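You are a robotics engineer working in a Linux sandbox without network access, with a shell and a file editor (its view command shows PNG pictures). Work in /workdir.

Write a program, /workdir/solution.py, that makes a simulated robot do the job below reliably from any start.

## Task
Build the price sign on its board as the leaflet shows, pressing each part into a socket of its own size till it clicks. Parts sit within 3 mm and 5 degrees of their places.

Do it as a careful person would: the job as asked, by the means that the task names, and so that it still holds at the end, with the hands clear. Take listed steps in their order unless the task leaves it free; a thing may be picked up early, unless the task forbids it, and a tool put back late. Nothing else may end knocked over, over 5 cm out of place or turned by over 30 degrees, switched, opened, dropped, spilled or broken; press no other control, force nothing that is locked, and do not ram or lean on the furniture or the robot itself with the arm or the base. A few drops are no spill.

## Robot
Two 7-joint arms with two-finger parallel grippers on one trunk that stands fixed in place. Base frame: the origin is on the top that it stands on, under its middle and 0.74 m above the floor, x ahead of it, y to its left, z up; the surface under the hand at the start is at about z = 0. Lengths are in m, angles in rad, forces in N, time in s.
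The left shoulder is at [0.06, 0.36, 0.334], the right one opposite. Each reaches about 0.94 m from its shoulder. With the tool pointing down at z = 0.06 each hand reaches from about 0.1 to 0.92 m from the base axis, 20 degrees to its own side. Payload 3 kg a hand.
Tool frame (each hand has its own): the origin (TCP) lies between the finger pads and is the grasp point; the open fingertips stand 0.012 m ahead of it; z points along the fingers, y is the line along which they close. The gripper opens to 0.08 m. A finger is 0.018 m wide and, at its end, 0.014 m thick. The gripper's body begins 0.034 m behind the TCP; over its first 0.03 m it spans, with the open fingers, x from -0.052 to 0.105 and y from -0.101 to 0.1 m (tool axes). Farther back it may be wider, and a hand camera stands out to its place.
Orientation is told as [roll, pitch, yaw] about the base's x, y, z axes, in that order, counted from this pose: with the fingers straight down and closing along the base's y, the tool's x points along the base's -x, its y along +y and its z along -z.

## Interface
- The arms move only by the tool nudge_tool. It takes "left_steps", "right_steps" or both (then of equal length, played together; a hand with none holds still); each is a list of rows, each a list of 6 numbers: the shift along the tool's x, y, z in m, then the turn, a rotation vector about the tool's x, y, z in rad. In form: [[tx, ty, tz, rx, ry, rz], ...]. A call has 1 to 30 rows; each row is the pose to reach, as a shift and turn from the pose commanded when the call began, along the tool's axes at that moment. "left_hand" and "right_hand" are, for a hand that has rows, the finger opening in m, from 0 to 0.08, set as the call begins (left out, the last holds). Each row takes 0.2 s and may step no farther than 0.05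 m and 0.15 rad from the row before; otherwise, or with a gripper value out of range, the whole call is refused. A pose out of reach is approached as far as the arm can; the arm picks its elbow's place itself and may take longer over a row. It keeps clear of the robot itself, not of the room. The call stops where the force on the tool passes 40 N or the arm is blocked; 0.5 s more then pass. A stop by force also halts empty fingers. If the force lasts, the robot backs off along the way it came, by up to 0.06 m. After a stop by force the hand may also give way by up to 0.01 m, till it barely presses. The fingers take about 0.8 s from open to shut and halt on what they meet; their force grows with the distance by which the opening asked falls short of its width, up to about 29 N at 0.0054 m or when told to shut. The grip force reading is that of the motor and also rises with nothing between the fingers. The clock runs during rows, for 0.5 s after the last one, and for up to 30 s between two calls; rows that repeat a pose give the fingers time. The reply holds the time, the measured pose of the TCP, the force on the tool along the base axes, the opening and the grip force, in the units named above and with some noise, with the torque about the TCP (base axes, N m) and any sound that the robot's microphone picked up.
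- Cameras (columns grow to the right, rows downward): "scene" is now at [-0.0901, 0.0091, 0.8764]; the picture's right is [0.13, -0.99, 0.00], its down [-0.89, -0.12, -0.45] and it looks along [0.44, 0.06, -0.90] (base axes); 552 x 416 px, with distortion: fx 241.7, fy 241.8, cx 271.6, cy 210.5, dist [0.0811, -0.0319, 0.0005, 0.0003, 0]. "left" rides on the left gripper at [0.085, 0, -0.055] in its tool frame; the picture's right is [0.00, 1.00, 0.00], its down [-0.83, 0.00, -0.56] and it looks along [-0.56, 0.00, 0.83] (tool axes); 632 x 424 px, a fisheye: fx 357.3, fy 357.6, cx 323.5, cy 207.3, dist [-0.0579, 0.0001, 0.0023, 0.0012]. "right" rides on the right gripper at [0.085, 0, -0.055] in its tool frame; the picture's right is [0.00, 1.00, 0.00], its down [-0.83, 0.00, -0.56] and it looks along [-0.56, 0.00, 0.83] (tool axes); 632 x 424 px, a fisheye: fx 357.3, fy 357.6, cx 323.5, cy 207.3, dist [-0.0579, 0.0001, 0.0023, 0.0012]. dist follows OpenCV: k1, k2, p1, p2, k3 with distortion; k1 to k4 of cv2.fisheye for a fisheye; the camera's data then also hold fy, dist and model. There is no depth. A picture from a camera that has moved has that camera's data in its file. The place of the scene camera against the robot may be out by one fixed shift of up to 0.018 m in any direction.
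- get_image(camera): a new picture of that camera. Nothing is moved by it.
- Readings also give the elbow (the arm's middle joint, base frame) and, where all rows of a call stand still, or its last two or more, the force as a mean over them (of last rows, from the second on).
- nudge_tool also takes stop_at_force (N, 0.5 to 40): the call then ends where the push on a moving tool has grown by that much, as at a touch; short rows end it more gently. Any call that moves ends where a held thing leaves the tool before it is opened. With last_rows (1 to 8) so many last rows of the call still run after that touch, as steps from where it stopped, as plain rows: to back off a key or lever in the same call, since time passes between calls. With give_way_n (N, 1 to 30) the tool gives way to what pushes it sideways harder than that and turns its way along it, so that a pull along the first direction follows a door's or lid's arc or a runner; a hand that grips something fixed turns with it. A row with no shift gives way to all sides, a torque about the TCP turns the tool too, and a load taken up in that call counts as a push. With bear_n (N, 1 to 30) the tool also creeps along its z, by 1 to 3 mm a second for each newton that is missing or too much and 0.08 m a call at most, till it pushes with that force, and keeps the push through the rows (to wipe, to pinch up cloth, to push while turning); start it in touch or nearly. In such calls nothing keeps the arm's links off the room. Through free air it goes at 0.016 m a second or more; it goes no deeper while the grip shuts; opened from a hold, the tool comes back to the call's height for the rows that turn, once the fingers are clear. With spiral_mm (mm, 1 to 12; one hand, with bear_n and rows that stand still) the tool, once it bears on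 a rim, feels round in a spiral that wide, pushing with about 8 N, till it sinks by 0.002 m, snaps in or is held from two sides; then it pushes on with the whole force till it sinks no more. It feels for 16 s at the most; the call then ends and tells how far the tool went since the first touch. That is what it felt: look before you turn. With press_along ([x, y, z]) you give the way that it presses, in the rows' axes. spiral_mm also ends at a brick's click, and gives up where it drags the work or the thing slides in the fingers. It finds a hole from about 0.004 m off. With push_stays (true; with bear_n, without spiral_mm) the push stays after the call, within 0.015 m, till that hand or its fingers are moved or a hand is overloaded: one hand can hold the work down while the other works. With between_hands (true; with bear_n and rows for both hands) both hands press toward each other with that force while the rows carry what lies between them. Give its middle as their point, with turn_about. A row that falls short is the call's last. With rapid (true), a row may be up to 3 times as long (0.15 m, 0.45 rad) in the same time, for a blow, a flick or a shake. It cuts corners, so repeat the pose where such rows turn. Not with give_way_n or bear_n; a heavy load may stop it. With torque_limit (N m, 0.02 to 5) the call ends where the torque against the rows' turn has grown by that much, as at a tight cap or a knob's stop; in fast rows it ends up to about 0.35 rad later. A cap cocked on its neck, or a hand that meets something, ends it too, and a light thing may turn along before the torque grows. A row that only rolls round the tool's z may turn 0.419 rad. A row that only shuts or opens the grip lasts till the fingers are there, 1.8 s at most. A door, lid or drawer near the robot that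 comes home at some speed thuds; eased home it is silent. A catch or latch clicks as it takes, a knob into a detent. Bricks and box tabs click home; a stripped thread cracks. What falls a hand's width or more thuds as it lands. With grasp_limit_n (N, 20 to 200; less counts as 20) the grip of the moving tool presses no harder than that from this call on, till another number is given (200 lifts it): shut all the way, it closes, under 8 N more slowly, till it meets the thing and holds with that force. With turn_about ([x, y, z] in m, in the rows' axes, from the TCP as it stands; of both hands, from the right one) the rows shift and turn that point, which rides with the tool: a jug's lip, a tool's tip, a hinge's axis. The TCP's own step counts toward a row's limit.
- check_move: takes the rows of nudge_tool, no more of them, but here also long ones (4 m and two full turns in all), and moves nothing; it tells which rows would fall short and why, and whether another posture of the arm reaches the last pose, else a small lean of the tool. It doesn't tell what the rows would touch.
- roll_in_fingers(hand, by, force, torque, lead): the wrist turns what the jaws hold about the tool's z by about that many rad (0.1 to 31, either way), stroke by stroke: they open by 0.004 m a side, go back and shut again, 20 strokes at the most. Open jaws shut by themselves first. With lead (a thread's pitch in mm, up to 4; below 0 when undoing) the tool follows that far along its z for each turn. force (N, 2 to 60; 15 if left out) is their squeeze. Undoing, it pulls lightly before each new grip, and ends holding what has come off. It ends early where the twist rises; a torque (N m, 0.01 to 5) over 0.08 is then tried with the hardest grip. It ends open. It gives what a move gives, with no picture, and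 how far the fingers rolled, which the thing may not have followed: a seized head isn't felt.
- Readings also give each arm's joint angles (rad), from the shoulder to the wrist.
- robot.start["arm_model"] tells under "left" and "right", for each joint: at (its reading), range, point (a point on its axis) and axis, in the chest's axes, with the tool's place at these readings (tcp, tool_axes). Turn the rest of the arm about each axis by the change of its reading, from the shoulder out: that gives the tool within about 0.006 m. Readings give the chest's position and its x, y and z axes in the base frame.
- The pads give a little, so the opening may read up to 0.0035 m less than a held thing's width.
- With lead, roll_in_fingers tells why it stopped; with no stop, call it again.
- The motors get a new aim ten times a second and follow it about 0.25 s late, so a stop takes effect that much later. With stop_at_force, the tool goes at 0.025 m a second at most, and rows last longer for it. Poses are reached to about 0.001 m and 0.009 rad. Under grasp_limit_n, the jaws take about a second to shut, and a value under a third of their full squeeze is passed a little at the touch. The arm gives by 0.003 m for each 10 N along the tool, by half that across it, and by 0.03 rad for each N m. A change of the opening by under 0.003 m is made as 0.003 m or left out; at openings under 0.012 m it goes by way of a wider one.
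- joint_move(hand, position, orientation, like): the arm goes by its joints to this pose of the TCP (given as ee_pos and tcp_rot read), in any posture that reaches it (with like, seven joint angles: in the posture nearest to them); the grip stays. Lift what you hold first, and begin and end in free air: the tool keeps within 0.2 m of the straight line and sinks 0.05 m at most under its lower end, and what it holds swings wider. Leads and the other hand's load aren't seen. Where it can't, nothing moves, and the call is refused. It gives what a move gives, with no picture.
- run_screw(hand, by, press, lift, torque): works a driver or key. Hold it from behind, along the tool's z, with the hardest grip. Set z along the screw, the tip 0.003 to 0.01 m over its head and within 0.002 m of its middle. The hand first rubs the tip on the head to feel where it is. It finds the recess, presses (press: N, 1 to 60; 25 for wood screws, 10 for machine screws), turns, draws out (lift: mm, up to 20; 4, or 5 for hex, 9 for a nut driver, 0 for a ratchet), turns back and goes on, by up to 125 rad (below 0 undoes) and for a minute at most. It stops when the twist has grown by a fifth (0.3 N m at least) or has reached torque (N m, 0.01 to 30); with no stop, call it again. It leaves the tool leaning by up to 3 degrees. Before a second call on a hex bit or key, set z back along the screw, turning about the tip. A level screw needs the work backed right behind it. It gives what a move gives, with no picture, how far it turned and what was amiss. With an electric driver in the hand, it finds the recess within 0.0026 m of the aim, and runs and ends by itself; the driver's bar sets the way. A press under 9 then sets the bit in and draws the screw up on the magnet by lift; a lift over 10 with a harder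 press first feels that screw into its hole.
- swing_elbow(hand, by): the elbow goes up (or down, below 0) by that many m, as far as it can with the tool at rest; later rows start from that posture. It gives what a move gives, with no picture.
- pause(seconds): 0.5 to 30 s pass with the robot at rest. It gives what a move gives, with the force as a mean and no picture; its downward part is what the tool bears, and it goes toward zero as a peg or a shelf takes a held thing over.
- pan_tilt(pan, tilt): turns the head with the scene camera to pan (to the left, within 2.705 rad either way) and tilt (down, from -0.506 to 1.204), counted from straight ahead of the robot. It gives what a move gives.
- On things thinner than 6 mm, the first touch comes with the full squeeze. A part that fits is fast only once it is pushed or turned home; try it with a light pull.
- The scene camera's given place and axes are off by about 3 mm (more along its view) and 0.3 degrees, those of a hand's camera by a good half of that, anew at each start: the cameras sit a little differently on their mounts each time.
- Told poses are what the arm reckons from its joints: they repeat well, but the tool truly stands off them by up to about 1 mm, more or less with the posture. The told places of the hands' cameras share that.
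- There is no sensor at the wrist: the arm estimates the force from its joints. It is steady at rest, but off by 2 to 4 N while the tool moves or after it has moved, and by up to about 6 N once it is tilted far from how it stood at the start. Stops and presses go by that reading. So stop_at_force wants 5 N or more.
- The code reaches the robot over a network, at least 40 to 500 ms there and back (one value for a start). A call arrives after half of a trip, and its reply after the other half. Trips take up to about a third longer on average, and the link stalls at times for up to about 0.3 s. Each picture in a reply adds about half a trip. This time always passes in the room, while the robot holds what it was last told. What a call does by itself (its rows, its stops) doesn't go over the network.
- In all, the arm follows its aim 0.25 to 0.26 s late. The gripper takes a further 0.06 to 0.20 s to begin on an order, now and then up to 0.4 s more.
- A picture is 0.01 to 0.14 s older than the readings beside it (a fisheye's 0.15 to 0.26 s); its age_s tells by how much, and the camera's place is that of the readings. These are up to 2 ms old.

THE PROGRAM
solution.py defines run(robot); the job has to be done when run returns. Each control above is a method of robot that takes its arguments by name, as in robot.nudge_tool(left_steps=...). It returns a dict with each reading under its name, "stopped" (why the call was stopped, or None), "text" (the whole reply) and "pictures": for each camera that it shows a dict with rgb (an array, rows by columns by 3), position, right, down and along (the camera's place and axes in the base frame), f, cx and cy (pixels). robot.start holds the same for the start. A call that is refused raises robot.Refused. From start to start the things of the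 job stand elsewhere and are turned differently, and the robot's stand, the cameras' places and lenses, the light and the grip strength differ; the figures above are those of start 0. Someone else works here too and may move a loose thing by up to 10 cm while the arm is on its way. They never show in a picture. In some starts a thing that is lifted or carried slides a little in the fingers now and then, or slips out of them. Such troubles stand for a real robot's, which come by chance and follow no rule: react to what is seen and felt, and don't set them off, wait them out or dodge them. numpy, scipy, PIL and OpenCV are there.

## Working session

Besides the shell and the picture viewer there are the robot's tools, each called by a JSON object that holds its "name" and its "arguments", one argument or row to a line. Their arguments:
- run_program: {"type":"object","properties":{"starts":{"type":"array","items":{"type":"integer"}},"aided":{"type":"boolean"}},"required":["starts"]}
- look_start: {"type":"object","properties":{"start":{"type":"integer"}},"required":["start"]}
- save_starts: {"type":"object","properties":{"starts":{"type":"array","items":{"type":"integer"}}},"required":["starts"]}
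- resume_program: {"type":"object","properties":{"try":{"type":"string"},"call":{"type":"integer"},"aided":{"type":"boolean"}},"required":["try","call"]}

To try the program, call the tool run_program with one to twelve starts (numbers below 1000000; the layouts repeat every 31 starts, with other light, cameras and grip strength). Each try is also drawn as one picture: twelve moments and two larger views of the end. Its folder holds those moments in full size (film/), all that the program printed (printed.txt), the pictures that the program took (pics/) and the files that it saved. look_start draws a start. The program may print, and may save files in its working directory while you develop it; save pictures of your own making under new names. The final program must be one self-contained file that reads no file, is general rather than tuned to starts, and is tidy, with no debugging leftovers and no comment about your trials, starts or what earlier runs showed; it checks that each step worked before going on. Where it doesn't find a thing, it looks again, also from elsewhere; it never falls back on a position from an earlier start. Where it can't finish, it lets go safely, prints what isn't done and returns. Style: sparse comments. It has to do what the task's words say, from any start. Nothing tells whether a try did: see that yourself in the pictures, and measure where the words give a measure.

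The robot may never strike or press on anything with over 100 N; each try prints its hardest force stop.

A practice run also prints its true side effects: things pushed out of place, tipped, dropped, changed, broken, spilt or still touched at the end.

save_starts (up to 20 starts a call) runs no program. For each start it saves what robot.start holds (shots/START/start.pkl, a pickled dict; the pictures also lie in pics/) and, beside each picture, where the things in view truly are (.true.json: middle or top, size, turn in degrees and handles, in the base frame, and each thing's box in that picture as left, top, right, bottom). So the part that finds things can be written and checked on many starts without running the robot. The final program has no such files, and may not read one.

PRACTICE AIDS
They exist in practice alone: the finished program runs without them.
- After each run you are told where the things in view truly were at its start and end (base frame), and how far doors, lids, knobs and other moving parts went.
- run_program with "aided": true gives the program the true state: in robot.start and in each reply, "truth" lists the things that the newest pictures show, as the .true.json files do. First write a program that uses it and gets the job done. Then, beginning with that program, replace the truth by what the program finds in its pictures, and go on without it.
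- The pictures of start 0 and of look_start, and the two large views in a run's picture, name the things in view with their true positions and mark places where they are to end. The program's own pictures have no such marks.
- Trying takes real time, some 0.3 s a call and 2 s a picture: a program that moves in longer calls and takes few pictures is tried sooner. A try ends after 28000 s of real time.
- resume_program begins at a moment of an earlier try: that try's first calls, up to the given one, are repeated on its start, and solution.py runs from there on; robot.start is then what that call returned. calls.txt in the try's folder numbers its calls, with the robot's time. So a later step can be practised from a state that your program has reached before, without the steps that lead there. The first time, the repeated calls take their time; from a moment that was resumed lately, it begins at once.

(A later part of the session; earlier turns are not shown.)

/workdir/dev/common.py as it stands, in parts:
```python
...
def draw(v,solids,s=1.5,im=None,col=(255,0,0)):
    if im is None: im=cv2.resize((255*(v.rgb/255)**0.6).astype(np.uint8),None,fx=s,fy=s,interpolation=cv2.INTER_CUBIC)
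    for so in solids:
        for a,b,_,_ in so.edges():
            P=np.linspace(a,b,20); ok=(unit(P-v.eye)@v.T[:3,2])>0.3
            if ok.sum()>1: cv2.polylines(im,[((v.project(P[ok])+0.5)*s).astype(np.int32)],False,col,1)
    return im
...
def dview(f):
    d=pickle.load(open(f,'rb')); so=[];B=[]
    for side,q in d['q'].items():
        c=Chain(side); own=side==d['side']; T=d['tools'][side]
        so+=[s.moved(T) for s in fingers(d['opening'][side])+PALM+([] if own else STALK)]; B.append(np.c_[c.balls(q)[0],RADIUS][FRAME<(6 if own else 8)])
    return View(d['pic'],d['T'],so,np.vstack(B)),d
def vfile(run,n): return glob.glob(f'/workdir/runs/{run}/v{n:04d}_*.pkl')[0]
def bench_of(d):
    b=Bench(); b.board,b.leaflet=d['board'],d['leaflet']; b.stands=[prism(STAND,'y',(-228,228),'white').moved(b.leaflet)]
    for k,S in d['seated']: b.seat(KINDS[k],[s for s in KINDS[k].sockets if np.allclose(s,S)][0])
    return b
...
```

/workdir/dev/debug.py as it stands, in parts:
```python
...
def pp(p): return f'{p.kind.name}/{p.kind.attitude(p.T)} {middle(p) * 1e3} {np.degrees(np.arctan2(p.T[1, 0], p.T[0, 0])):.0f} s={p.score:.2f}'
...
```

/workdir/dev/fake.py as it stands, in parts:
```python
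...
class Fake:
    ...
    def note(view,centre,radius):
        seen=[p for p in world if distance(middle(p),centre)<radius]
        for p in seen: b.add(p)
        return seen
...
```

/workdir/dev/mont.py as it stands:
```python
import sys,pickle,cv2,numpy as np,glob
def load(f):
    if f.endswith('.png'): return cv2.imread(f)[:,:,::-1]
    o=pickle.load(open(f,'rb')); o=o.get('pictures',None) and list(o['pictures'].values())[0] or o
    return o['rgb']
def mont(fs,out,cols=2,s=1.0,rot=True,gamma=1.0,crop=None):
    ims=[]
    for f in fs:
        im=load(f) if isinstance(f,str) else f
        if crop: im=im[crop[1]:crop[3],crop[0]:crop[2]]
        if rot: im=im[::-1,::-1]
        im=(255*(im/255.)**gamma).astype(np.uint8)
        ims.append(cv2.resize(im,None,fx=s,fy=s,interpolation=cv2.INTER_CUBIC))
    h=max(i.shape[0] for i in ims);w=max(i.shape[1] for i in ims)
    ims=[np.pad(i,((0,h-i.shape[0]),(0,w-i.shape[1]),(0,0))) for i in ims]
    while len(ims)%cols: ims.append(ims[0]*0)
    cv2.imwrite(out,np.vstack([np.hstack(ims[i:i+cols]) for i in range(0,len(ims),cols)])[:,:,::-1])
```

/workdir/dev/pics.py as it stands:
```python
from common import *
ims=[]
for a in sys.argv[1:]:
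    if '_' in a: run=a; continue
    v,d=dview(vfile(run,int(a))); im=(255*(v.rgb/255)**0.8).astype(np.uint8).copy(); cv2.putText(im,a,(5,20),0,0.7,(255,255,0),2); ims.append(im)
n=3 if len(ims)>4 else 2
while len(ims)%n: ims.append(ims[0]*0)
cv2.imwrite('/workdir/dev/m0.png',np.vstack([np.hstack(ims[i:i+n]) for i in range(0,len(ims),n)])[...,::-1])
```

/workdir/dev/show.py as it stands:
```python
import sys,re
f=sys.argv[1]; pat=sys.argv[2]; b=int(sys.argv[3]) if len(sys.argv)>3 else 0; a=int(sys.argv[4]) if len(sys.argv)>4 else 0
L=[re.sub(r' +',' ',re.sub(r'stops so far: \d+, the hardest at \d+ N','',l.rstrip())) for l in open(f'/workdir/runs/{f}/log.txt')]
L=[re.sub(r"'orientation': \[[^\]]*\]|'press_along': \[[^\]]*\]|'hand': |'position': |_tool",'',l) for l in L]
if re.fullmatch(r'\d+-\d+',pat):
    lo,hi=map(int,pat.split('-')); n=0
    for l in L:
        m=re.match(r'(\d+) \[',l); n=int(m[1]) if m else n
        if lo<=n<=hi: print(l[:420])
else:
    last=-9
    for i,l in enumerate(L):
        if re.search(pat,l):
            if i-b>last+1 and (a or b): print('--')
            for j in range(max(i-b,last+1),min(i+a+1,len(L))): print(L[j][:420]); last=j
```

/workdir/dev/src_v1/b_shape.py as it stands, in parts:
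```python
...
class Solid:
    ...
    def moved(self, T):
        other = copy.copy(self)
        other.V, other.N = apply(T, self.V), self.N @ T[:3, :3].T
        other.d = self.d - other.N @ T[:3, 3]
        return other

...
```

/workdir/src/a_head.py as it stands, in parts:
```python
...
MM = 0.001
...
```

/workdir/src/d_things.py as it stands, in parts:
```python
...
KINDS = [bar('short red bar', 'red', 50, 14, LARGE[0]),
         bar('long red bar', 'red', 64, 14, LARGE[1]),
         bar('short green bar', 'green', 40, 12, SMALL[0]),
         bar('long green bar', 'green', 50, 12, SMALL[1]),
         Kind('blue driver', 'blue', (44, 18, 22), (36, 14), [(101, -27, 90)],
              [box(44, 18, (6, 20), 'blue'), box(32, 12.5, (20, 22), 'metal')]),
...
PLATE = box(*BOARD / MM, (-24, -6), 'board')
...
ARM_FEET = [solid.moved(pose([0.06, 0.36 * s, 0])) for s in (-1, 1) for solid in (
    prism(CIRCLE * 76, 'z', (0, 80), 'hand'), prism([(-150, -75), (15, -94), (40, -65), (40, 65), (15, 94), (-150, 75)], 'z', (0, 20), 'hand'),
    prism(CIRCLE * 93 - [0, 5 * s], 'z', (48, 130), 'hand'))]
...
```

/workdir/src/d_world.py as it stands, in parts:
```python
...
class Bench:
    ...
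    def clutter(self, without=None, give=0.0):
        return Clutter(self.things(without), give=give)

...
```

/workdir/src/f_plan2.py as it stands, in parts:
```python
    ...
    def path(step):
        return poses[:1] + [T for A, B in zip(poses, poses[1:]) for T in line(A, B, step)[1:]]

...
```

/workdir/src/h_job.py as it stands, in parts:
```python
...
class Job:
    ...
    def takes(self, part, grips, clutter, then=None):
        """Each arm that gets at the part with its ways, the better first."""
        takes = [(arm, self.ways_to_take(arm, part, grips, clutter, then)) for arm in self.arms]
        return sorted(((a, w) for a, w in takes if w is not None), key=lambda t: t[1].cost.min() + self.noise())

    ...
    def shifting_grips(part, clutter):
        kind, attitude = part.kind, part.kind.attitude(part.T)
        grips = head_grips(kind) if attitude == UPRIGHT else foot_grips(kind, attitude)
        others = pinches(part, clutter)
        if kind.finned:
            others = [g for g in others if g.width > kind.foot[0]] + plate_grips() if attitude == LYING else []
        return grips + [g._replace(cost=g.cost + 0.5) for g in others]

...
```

```bash
cd /workdir && python3 dev/show.py 024_start12 'long green bar lies otherwise' 7 3 | cut -c1-300 | head -16; python3 dev/show.py 024_start5 'fingers missed' 9 0 | grep -v 'seating_grips' | cut -c1-330 | head -30;  python3 dev/show.py 024_start5 'choose.*short green' 0 0 | cut -c1-200
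```

```text
--
 # seating_grips (0.0s) left [1.36]
 # seating_grips (0.0s) right []
 # choose (0.4s) ==== left cost 8.70 long green bar/0 [ 97.92 458.55 6. ] -57 s=0.89 spot [ 351.51 216.74 6. 729.01 1759.99 1759.99]
618 [1483] joint_move {'left', [0.0826, 0.4987, 0.0721], 'like': [2.27, 0.45, -0.81, -2.74, -2.75, 3.65, -0.73], } -> t=1017.2 p=[ 82.7 498.7 72.3] q=[ 2.25 0.43 -0.78 -2.74 -2.78 3.64 -0.68] F=[-0.8, 1.7, 1.1] w=0.0 g=23.5
619 [1487] nudge {'left_steps': '3 rows to [0. 0. 0. 0. 0. 0.]', 'left_hand': 0.03619999999996455} -> t=1018.9 p=[ 82.7 498.8 72.2] q=[ 2.24 0.44 -0.78 -2.73 -2.77 3.65 -0.69] F=[-0.4, 0.8, -0.2] w=0.0359 g=0.1
620 [1488] get_image {'camera': 'left'} ->
 # note (0.3s) long green bar/0 [ 98.06 460.79 6. ] -57 s=0.60 | loose 5 strays 10
 # pick TROUBLE ('the long green bar lies otherwise than it seemed',)
 # mount TROUBLE ('the long green bar lies otherwise than it seemed',)
 # seating_grips (0.0s) left [1.36]
 # seating_grips (0.0s) right []
 # choose TROUBLE ('no hand gets at the long green bar', array([0.1 , 0.46, 0.01]))
--
 # choose (0.0s) ==== right cost 3.47 short green bar/0 [ 145.03 -435.42 6. ] -147 s=0.80 spot None
301 [886] joint_move {'right', [0.536, -0.2336, 0.1754], 'like': [0.34, 0.09, -0.25, -2.53, -1.48, 3.15, -0.62], } -> t=573.7 p=[ 536.1 -233.6 175.6] q=[ 0.4 0.09 -0.32 -2.53 -1.47 3.16 -0.62] F=[0.8, 0.8, 2.3] w=0.018 g=0.1
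302 [888] joint_move {'right', [0.1636, -0.4635, 0.0716], 'like': [-0.22, 0.35, -0.78, -2.8, -2.59, 3.6, -0.56], } -> t=576.2 p=[ 163.1 -463.3 71.7] q=[-0.22 0.34 -0.79 -2.81 -2.58 3.6 -0.57] F=[1.2, 1.1, 1.4] w=0.018 g=0.1
303 [889] nudge {'right_steps': '3 rows to [0. 0. 0. 0. 0. 0.]', 'right_hand': 0.048} -> t=578.1 p=[ 163.6 -463.4 71.6] q=[-0.22 0.34 -0.79 -2.8 -2.58 3.6 -0.57] F=[1.7, 1.3, 1.3] w=0.048 g=0.0
304 [891] get_image {'camera': 'right'} ->
 # note (0.2s) short green bar/0 [ 145.58 -434.37 6. ] -147 s=0.58 | loose 10 strays 5
305 [892] nudge {'right_steps': '1 rows to [-0.55 -0.82 22.7 -1.93 -3. 0.22]'} -> t=579.8 p=[ 160.5 -456.9 49.7] q=[-0.33 0.41 -0.69 -2.81 -2.48 3.54 -0.69] F=[1.2, -0.9, 0.5] w=0.048 g=0.1
306 [894] nudge {'right_steps': '2 rows to [-0.03 -0.26 34.66 10.55 2.98 5. ]', 'stop_at_force': 12} -> t=581.6 p=[ 157.3 -451.8 31.2] q=[-0.48 0.44 -0.57 -2.83 -2.38 3.46 -0.82] F=[-0.1, -0.9, 0.7] w=0.048 g=0.1 right hand out of reach, approached as far as the arm can: row 2 (row 2: the arm would meet the robot's body; short b
307 [896] nudge {'right_steps': '2 rows to [ 0.67 1.02 -42.48 -0. 2. -0. ]'} -> t=582.8 p=[ 163.1 -463.4 72. ] q=[-0.21 0.34 -0.8 -2.81 -2.58 3.6 -0.58] F=[1.1, 1.3, 1.2] w=0.048 g=0.1
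 # pick TROUBLE ('the fingers missed the short green bar', array([ 0.15, -0.45, 0.02]))
 # mount TROUBLE ('the fingers missed the short green bar', array([ 0.15, -0.45, 0.02]))
--
353 [1008] joint_move {'right', [0.5504, -0.7279, 0.5203], 'like': [-0.54, -0.15, 0.01, -2.02, -0.97, 2.34, -1.48], } -> t=668.1 p=[ 550.4 -728.1 520.6] q=[-0.54 -0.15 0.01 -2.02 -0.97 2.34 -1.48] F=[0.5, -1.3, 3.6] w=0.038 g=0.1
354 [1010] joint_move {'right', [0.4735, -0.6933, 0.2002], 'like': [-0.38, 0.1, -0.39, -2.41, -1.78, 2.97, -1.02], } -> t=670.3 p=[ 473.5 -693.2 200.4] q=[-0.39 0.09 -0.37 -2.41 -1.78 2.97 -1.02] F=[0.2, -1.6, 2.6] w=0.038 g=0.1
355 [1012] joint_move {'right', [0.1637, -0.4629, 0.0716], 'like': [-0.22, 0.35, -0.78, -2.8, -2.58, 3.6, -0.56], } -> t=672.4 p=[ 163.1 -462.5 72. ] q=[-0.2 0.35 -0.82 -2.81 -2.56 3.6 -0.59] F=[-0.1, 0.7, 0.6] w=0.038 g=0.0
356 [1014] nudge {'right_steps': '3 rows to [0. 0. 0. 0. 0. 0.]', 'right_hand': 0.048} -> t=674.1 p=[ 163.4 -462.7 71.9] q=[-0.19 0.35 -0.82 -2.81 -2.56 3.6 -0.59] F=[0.1, 0.8, 0.5] w=0.048 g=0.1
357 [1015] get_image {'camera': 'right'} ->
 # note (0.2s) short green bar/0 [ 145.75 -434.24 6. ] -147 s=0.63 | loose 9 strays 5
358 [1017] nudge {'right_steps': '1 rows to [ 0.18 -0.53 22.79 -3.2 -3. -3.91]'} -> t=675.8 p=[ 160.9 -457.2 49.7] q=[-0.31 0.41 -0.71 -2.82 -2.45 3.54 -0.72] F=[-0.2, 1.1, -0.4] w=0.048 g=0.0
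359 [1019] nudge {'right_steps': '2 rows to [-0.53 -0.08 34.81 10.16 1.98 3.74]', 'stop_at_force': 12} -> t=677.6 p=[ 157.4 -452. 32.4] q=[-0.46 0.45 -0.6 -2.83 -2.35 3.48 -0.85] F=[0.6, 1.2, 0.6] w=0.048 g=0.0 right hand out of reach, approached as far as the arm can: row 2 (row 2: the arm would meet the robot's body; short by 
360 [1020] nudge {'right_steps': '2 rows to [ -0.18 0.54 -41.36 -2.11 8.01 2.84]'} -> t=678.9 p=[ 163.1 -462.7 72.1] q=[-0.19 0.35 -0.83 -2.81 -2.55 3.61 -0.6 ] F=[0.7, 0.6, 0.4] w=0.048 g=0.0
 # pick TROUBLE ('the fingers missed the short green bar', array([ 0.15, -0.45, 0.02]))
 # mount TROUBLE ('the fingers missed the short green bar', array([ 0.15, -0.45, 0.02]))
 # choose (0.0s) ==== left cost 0.71 short green bar/0 [ 181.38 -130.96 6. ] 25 s=0.88 spot None
 # choose (0.0s) ==== right cost 3.47 short green bar/0 [ 145.03 -435.42 6. ] -147 s=0.80 spot None
 # choose (0.6s) ==== right cost 2.67 short green bar/0 [486.91 -67.98 6. ] -157 s=0.79 spot [ 420. -218.01 6. 1570.8 0. 0. ]
 # choose (0.0s) ==== right cost 0.66 short green bar/0 [ 419.85 -227.53 6. ] 0 s=0.72 spot None
 # choose (0.5s) ==== right cost 5.50 short green bar/0 [ 145.49 -434.61 6. ] -147 s=0.79 spot None
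 # choose (0.6s) ==== right cost 5.24 short green bar/0 [ 145.12 -434.95 6. ] -147 s=0.79 spot [ 420. -242.01 6. 0. 2221.44 2221.44]
 # choose (0.0s) ==== right cost 0.73 short green bar/0 [ 419.6 -233.78 6. ] 180 s=0.87 spot None
```

```bash
cd /workdir/dev; export OMP_NUM_THREADS=1; cat maps.py | head -40; cat fake.py; python3 pics.py 024_start12 620 $(ls ../runs/024_start12/v06[23]*_look.pkl | head -3 | sed 's/.*v0*\([0-9]*\)_.*/\1/'); python3 show.py 024_start12 'shift_board|roomier' | cut -c1-200
```

```text
from replay import *
ims=[]
for n in map(int,sys.argv[1:]):
    V,_=stage(n); b=load_bench(n); y=b.leaflet[1,3]; P=chart([-0.08,y-0.75],[0.7,y+0.75],2*MM,0.005); pic,_=mosaic(V,P)
    im=np.ascontiguousarray(np.uint8(np.clip(pic*[95,110,125],0,255)))
    px=lambda Q:np.int32((np.asarray(Q)[:,:2]-P[0,0,:2])/(2*MM))[:,::-1].copy()
    for s in b.strays: cv2.polylines(im,[cv2.convexHull(px(s.V))],True,(255,0,255),1)
    for p in b.loose: cv2.polylines(im,[cv2.convexHull(px(apply(p.T,p.kind.shape.V)))],True,(0,255,255) if p.kind.attitude(p.T)==0 else (255,255,0),1)
    for s in b.stands: cv2.polylines(im,[cv2.convexHull(px(s.V))],True,(255,128,0),1)
    im=im[::-1,::-1].copy(); cv2.putText(im,str(n),(5,20),0,0.7,(255,0,0),2); ims.append(im[:390,:750])
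cv2.imwrite('/workdir/dev/m0.png',np.vstack([np.hstack(ims[i:i+2]) for i in range(0,len(ims),2)])[...,::-1])
"""Kinematic stand-in for the robot with perception taken from the surveys: tests the planning only."""
from replay import *
import common
from collections import Counter
class Refused(Exception): pass
class Fake:
    Refused=Refused
    def __init__(s,start):
        s.ch={a:Chain(a) for a in('left','right')}; s.q={a:s.ch[a].convert(start[a+'_joint angles']) for a in s.ch}; s.w={a:0.08 for a in s.ch}
        s.start={**start,**s.reply()}; s.moves=0; s.eff=0; s.short=0; s.next_width=None
    def reply(s,**k):
        o=dict(stopped=None,**k)
        for a,c in s.ch.items():
            T=c.tool(s.q[a]); o[a+'_ee_pos']=T[:3,3]; o[a+'_tcp_rot']=Rotation.from_matrix(T[:3,:3]@DOWN).as_euler('xyz'); o[a+'_joint angles']=c.convert(s.q[a]); o[a+'_gripper_width']=s.w[a]; o[a+'_force']=[0,0,0]
        return o
    def joint_move(s,hand,position,orientation,like):
        q=s.ch[hand].convert(like); s.moves+=1; s.eff+=abs(q-s.q[hand]).max(); s.q[hand]=q; return s.reply()
    def nudge_tool(s,**k):
        a='left' if 'left_steps' in k else 'right'; c=s.ch[a]; T=c.tool(s.q[a])
        for r in k[a+'_steps']:
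            q=c.follow(s.q[a][None],T@twist(np.array(r)))[0]
            if np.isnan(q).any() or c.margin(q)<0: s.short+=1; break
            s.q[a]=q
        if a+'_hand' in k: s.w[a]=k[a+'_hand'] or s.next_width or 0; s.next_width=None
        return s.reply(heard='snap' if 'bear_n' in k else None)
def play(n,verbose=False):
    start=pickle.load(open(f'/workdir/shots/{n}/start.pkl','rb')); robot=Fake(start); job=Job(robot); b=job.bench=load_bench(n)
    b.loose=[p for k in KINDS for p in b.stock(k)]
    b.loose=[p._replace(T=aimed(middle(p)*[1,1,0],UP,p.T[:3,0])@p.kind.rests[0]) if p.kind.attitude(p.T)==1 and p.kind.colour!='blue' else p for p in b.loose]
    world=list(b.loose); notes=[]; B=b.board
    def note(view,centre,radius):
        seen=[p for p in world if distance(middle(p),centre)<radius]
        for p in seen: b.add(p)
        return seen
    b.note=note; job.check_board=lambda *a:b.board; job.check_load=lambda *a:None; job.proud=lambda *a:0.0; job.search=lambda *a:None; job.examine=lambda *a:None; job.stands_out=lambda *a:False
    for arm in job.arms:
        arm.view=lambda:None
        def grasp(width,arm=arm):
            robot.next_width=width; ok=Arm.grasp(arm,width)
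            world[:]=[p for p in world if p is not job.current]; return ok
        arm.grasp=grasp
    sd=job.set_down
    def set_down(arm,spots):
        old=list(b.loose); sd(arm,spots); world.extend(p for p in b.loose if not any(p is w for w in old)); notes.append('detour')
    job.set_down=set_down
    sb=job.shift_board
    def shift_board(shift):
        job.current=None; r=sb(shift); notes.append(f"shift {shift*1e3} at {len(b.seated)} {r}"); return r
    job.shift_board=shift_board
    ch=job.choose; costs=[]
    def choose(*a):
        t=time.time(); p=ch(*a); costs.append(p.cost); job.current=p.part
        g=p.ways.tags[p.ways.cost.argmin()]
        if p.spot is not None and g.cost>1.2: notes.append(f'{p.part.kind.name[:9]}{np.round(middle(p.part)[:2]*1e3)} g{g.cost:.1f}')
        if verbose: print('  ',p.arm.side,round(p.cost,2),pp(p.part),None if p.spot is None else p.spot[:3,3],f'{time.time()-t:.1f}s')
        return p
    job.choose=choose
    common.print=lambda *a:notes.append(a[-1])
    t=time.time()
    for arm in job.arms: arm.rise(0.38-arm.T[2,3])
    for k in KINDS: job.build(k)
    del common.print
    left=[pp(p) for p in world]
    print(n,f'{time.time()-t:.0f}s moves {robot.moves} short {robot.short} max {max(costs,default=0):.1f}',dict(Counter(notes)),'LEFT' if left else '',left or '',flush=True)
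if __name__=='__main__':
    for n in map(int,sys.argv[1:]): play(n,len(sys.argv)==2)
```

View /workdir/dev/m0.png

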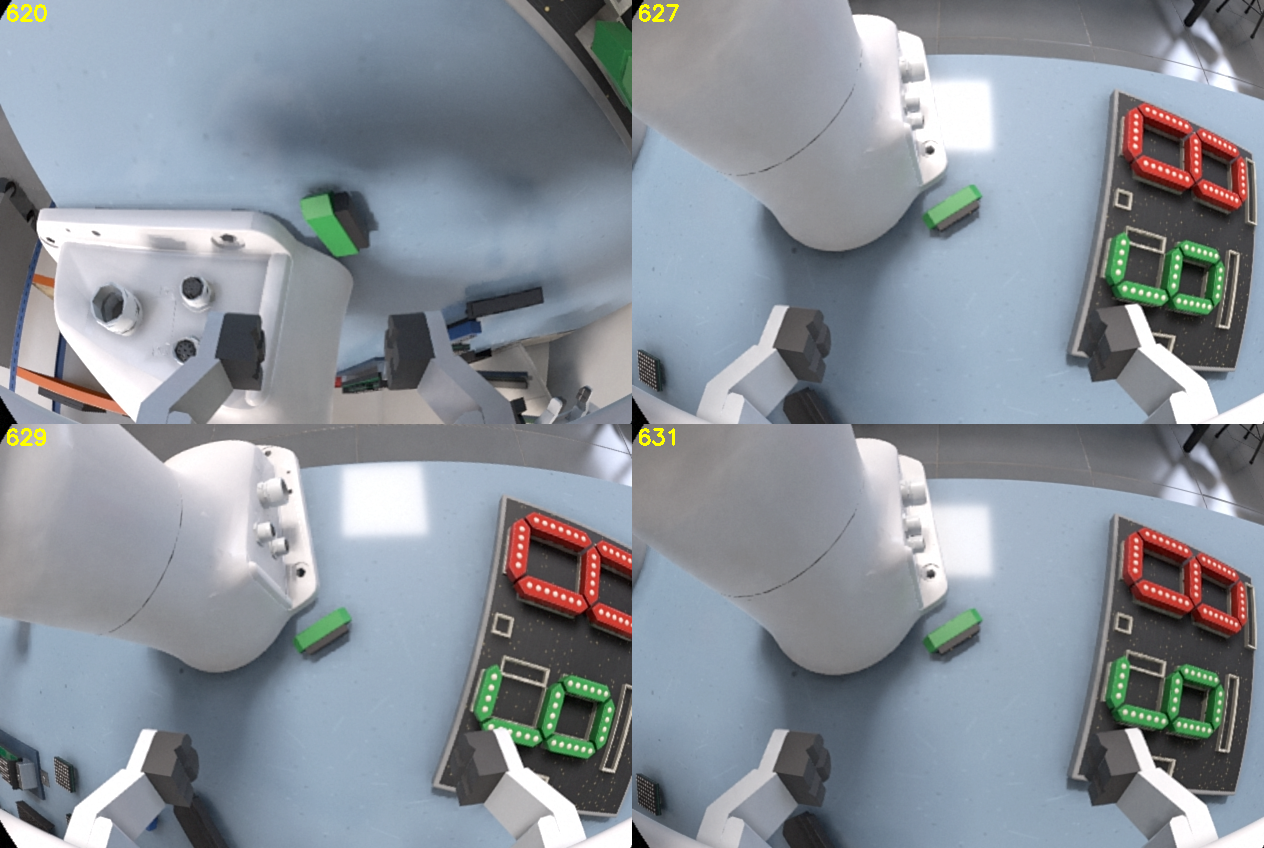

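```bash
cd /workdir/dev; export OMP_NUM_THREADS=1; cat > t1.py <<'E'
from common import *
ims=[]
for n in (620,629):
    v,d=dview(vfile('024_start12',n)); print(d['board'][:3,3],d['leaflet'][:3,3],v.T)
    ims.append(draw(v,ARM_FEET[3:5]+[PLATE.moved(d['board'])]))
cv2.imwrite('m0.png',np.hstack(ims)[...,::-1])
E
python3 t1.py
```

```text
[0.12 0.67 0.02] [0.54 0.61 0.  ] [[ 0.98  0.12  0.18  0.06]
 [ 0.22 -0.53 -0.82  0.59]
 [ 0.    0.84 -0.54  0.08]
 [ 0.    0.    0.    1.  ]]
[0.12 0.67 0.02] [0.54 0.61 0.  ] [[-0.02  0.99 -0.12  0.13]
 [ 0.98 -0.   -0.22  0.52]
 [-0.22 -0.13 -0.97  0.27]
 [ 0.    0.    0.    1.  ]]
```

View /workdir/dev/m0.png

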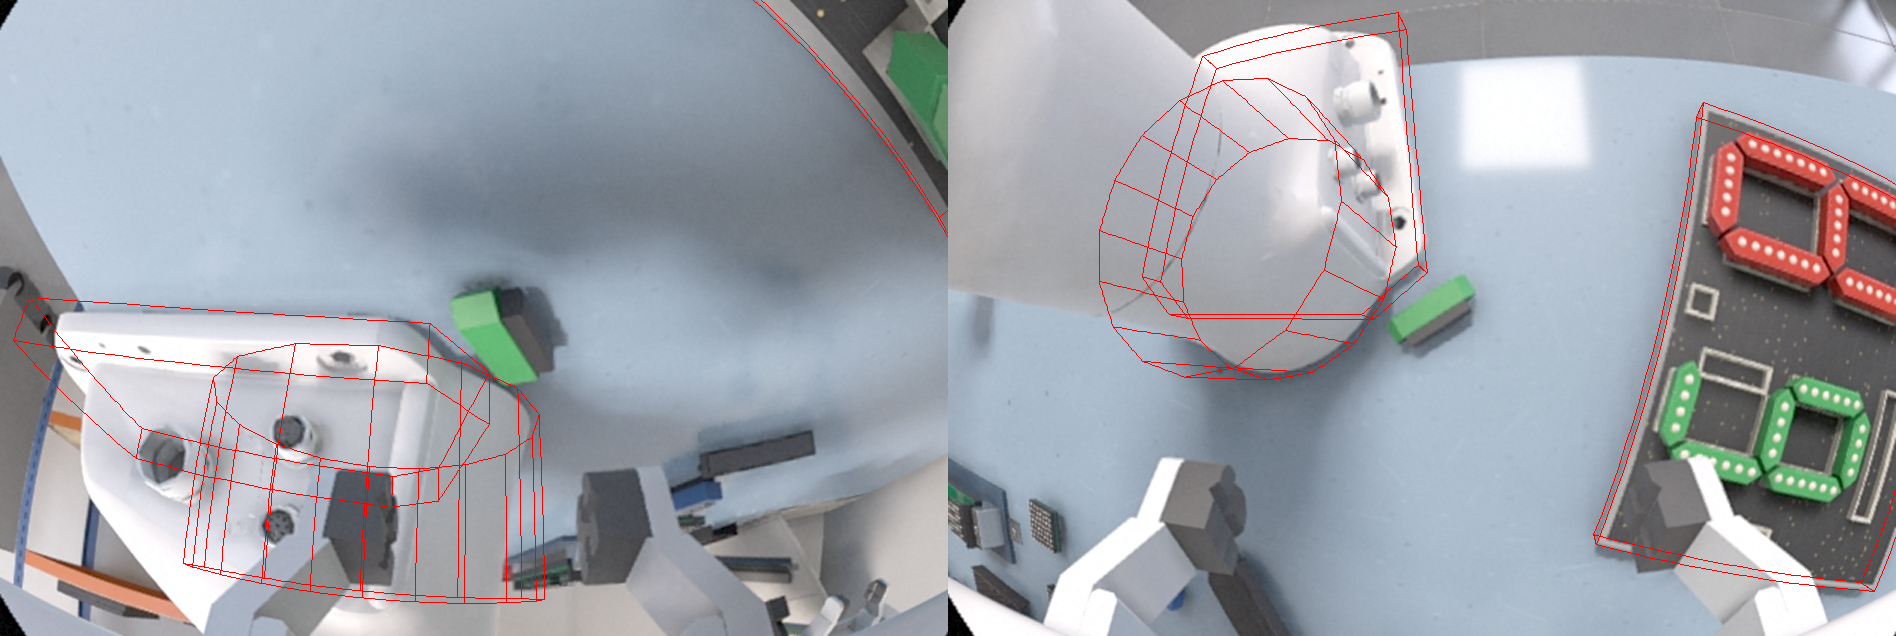

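```bash
cd /workdir/dev; export OMP_NUM_THREADS=1; cat > t1.py <<'E'
from fake import *
start=pickle.load(open(f'/workdir/shots/12/start.pkl','rb')); job=Job(Fake(start))
for n in (620,627,629,631):
    v,d=dview(vfile('024_start12',n)); b=job.bench=bench_of(d)
    seen=b.note(v,np.array([0.098,0.46,0]),0.2); part=[p for p in seen if p.kind is KINDS[3]][0]
    print(n,pp(part),'strays',[ (s.V.mean(0)[:2]*1e3).round() for s in b.strays],[t['centre'] for t in d['truth'] if t['name']=='long green bar' and t['tilt']==90])
    for strays in (b.strays,[]):
      b.strays=strays
      for give in (0,2.5*MM,4*MM,6*MM):
        cl=b.clutter(part,give); G=job.shifting_grips(part,cl); tk=job.takes(part,G,cl)
        print('  ',len(strays),give,len(G),[(a.side,round(w.cost.min(),1),len({id(t) for t in w.tags})) for a,w in tk])
E
python3 t1.py
```

```text
620 long green bar/0 [ 98.06 460.79   6.  ] -57 s=0.60 strays [] [[0.099, 0.46, 0.006]]
   0 0 2 []
   0 0.0025 20 []
   0 0.004 30 [('left', np.float64(3.4), 5)]
   0 0.006 42 [('left', np.float64(3.3), 12)]
   0 0 2 []
   0 0.0025 20 []
   0 0.004 30 [('left', np.float64(3.4), 5)]
   0 0.006 42 [('left', np.float64(3.3), 12)]
627 long green bar/0 [ 98.6  458.95   6.  ] -57 s=0.76 strays [] [[0.099, 0.46, 0.006]]
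   0 0 2 []
   0 0.0025 20 []
   0 0.004 26 [('left', np.float64(4.0), 4)]
   0 0.006 32 [('left', np.float64(3.3), 8)]
   0 0 2 []
   0 0.0025 20 []
   0 0.004 26 [('left', np.float64(4.0), 4)]
   0 0.006 32 [('left', np.float64(3.3), 8)]
629 long green bar/0 [ 98.19 459.53   6.  ] -57 s=0.78 strays [] [[0.099, 0.46, 0.006]]
   0 0 2 []
   0 0.0025 20 []
   0 0.004 28 [('left', np.float64(4.0), 4)]
   0 0.006 40 [('left', np.float64(3.3), 10)]
   0 0 2 []
   0 0.0025 20 []
   0 0.004 28 [('left', np.float64(4.0), 4)]
   0 0.006 40 [('left', np.float64(3.3), 10)]
631 long green bar/0 [ 98.77 458.72   6.  ] -57 s=0.75 strays [] [[0.099, 0.46, 0.006]]
   0 0 2 []
   0 0.0025 20 []
   0 0.004 26 [('left', np.float64(5.4), 2)]
   0 0.006 32 [('left', np.float64(3.3), 8)]
   0 0 2 []
   0 0.0025 20 []
   0 0.004 26 [('left', np.float64(5.4), 2)]
   0 0.006 32 [('left', np.float64(3.3), 8)]
```

```bash
cd /workdir/dev; export OMP_NUM_THREADS=1; cat > t1.py <<'E'
from common import *
for s in (30,26,28,17,5,12):
    last=None; out=[]
    for f in sorted(glob.glob(f'/workdir/runs/024_start{s}/v*.pkl')):
        d=pickle.load(open(f,'rb')); t=[t for t in d['truth'] or [] if t['name']=='sign board']
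        if t:
            c=np.r_[np.array(t[0]['centre'][:2])*1e3,t[0]['yaw']]
            if last is None or abs(c-last).max()>2.5: out.append((os.path.basename(f)[1:-4],c.tolist())); last=c
    print(s,out)
E
python3 t1.py; for s in 30 26 28 17 5 12; do python3 show.py 024_start$s "limit at|blocked" | cut -c1-60,200-260 | sed "s/^/$s: /"; done; python3 show.py 024_start30 1053-1057 | cut -c1-250; python3 show.py 024_start30 'note.*visor' | grep -o 'visor/[^;|]*' | tr '\n' ';' | cut -c1-1500
```

```text
30 [('0004_look', [325.0, 100.0, -90.0]), ('0753_confirm', [322.0, 101.0, -89.0]), ('1135_look', [326.0, 100.0, -92.0]), ('1147_look', [323.0, 132.0, -88.0])]
26 [('0004_look', [216.0, 3.0, 17.0]), ('0244_look', [247.0, -14.0, 17.0]), ('0333_look', [224.0, -15.0, 17.0]), ('0650_confirm', [221.0, -15.0, 17.0])]
28 [('0004_look', [325.0, 200.0, -90.0])]
17 [('0004_look', [276.0, 67.0, -178.0]), ('0521_confirm', [274.0, 64.0, -178.0])]
5 [('0004_look', [325.0, 0.0, -90.0]), ('0536_confirm', [322.0, -1.0, -90.0])]
12 [('0004_look', [123.0, 677.0, -16.0]), ('0429_confirm', [125.0, 674.0, -15.0])]
30: 819 [2118] nudge {'right_steps': '3 rows to [0. 0. 0. 0. 0. 9 g=44.2 stopped in row 3 (right hand): the force on the tool
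30: 903 [2276] nudge {'right_steps': '3 rows to [0. 0. 0. 0. 0. g=44.2 stopped in row 3 (right hand): the force on the tool p
30: 904 [2278] nudge {'right_steps': '1 rows to [0.06 0.03 7. 0.3 stopped in row 1 (right hand): the force on the tool passed
30: 985 [2415] nudge {'left_steps': '1 rows to [ 0.69 -1.13 20.5row 1 (left hand): the force on the tool passed its limit at 
30: 1055 [2547] nudge {'left_steps': '5 rows to [0. 0. 0. 0. 0. d in row 1 (left hand): the force on the tool passed its limi
30: 1112 [2672] nudge {'right_steps': '5 rows to [0. 0. 0. 0. 0.d in row 1 (right hand): the force on the tool passed its lim
26: 680 [1727] nudge {'right_steps': '3 rows to [0. 0. 0. 0. 0. 2 g=34.3 stopped in row 3 (right hand): the force on the tool
26: 687 [1738] nudge {'right_steps': '10 rows to [ 0.21 -0.39 18 g=0.1 stopped in row 10 (right hand): the force on the tool 
1053 [2544] joint_move {'left', [0.3755, 0.0698, 0.0935], 'like': [-1.18, 0.17, 0.4, -2.63, -0.19, 2.78, -0.53], } -> t=1721.8 p=[375.4 69.7 93.7] q=[-1.19 0.17 0.41 -2.63 -0.21 2.78 -0.52] F=[-1.5, 1.9, 0.0] w=0.08 g=0.0 
1054 [2546] nudge {'left_steps': '3 rows to [-0.23 0.25 55.22 -2. -3. 0.8 ]', 'stop_at_force': 8} -> t=1724.0 p=[376.7 68.8 67.7] q=[-1.13 0.26 0.33 -2.61 -0.33 2.86 -0.43] F=[0.2, -1.0, 2.5] w=0.08 g=0.0 stopped in row 2 (left hand): the force on th
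1055 [2547] nudge {'left_steps': '5 rows to [0. 0. 0. 0. 0. 0.]', 'left_hand': 0.0} -> t=1725.3 p=[376.9 72.8 72.3] q=[-1.15 0.24 0.36 -2.62 -0.28 2.84 -0.47] F=[-1.1, 1.1, 0.3] w=0.0161 g=0.0 stopped in row 1 (left hand): the force on the tool passe
1056 [2548] nudge {'left_steps': '1 rows to [-0.02 0.02 -8. 0. 0. 0. ]', 'stop_at_force': 7} -> t=1726.3 p=[377.5 72.9 80.3] q=[-1.17 0.22 0.38 -2.62 -0.25 2.82 -0.49] F=[-1.2, 1.1, -1.3] w=0.0161 g=0.1 
1057 [2549] nudge {'left_steps': '1 rows to [ 1.85 -3.31 -13.41 4. 5. 2. ]'} -> t=1727.9 p=[375.6 69.7 92.8] q=[-1.19 0.18 0.4 -2.63 -0.21 2.78 -0.52] F=[0.2, 1.6, -0.5] w=0.0161 g=0.0 
visor/0 [204.03 367.4 5.67] 85 s=0.90 ;visor/0 [205.77 367.17 5.67] 84 s=0.93 ;visor/0 [317.43 -71.89 5.67] 10 s=0.87 ;visor/0 [318.67 -72.68 5.67] 10 s=0.91 ;visor/0 [205.85 366.57 5.67] 85 s=0.91 ;visor/0 [320.21 -72.33 5.67] 11 s=0.83 ;visor/0 [205.49 367.07 5.67] 85 s=0.93 ;visor/0 [320.53 -74.29 5.67] 10 s=0.88 ;visor/0 [319.16 -73.62 5.67] 10 s=0.94 ;visor/0 [205.39 366.39 5.67] 85 s=0.93 ;visor/0 [319.91 -72.34 5.67] 11 s=0.82 ;visor/0 [205.66 366.93 5.67] 85 s=0.92 ;visor/0 [319.2 -73.29 5.67] 11 s=0.72 ;visor/0 [319.31 -73.53 5.67] 10 s=0.93 ;visor/0 [205.77 367. 5.67] 85 s=0.93 ;visor/0 [320.06 -72.58 5.67] 10 s=0.80 ;visor/0 [205.44 366.89 5.67] 85 s=0.92 ;visor/0 [319.11 -73.16 5.67] 10 s=0.72 ;visor/0 [318.84 -73.79 5.67] 10 s=0.93 ;visor/0 [205.67 366.95 5.67] 85 s=0.93 ;visor/0 [320.1 -73.23 5.67] 10 s=0.82 ;visor/0 [204.95 367.19 5.67] 85 s=0.92 ;visor/0 [322.21 -74.14 5.67] 10 s=0.85 ;visor/0 [321.53 -73.72 5.67] 10 s=0.92 ;visor/0 [205.63 366.84 5.67] 85 s=0.89 ;visor/0 [319.28 -72.03 5.67] 11 s=0.80 ;visor/0 [205.72 366.54 5.67] 85 s=0.90 ;visor/0 [319.34 -72.45 5.67] 10 s=0.74 ;visor/0 [319.01 -73.53 5.67] 10 s=0.93 ;visor/0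 [319.76 -72.45 5.67] 11 s=0.82 ;visor/0 [205.25 367.45 5.67] 85 s=0.93 ;visor/0 [319.21 -72.96 5.67] 10 s=0.89 ;visor/0 [205.65 366.75 5.67] 85 s=0.92 ;visor/0 [323.06 -68.89 5.67] 10 s=0.79 ;visor/0 [320.34 -71.84 5.67] 12 s=0.75 ;visor/0 [205.54 367.02 5.67] 85 s=0.90 ;visor/0 [318.6 -72.92 5.67] 10 s=0.89 ;visor/0 [205.18 365.54 5.6
```

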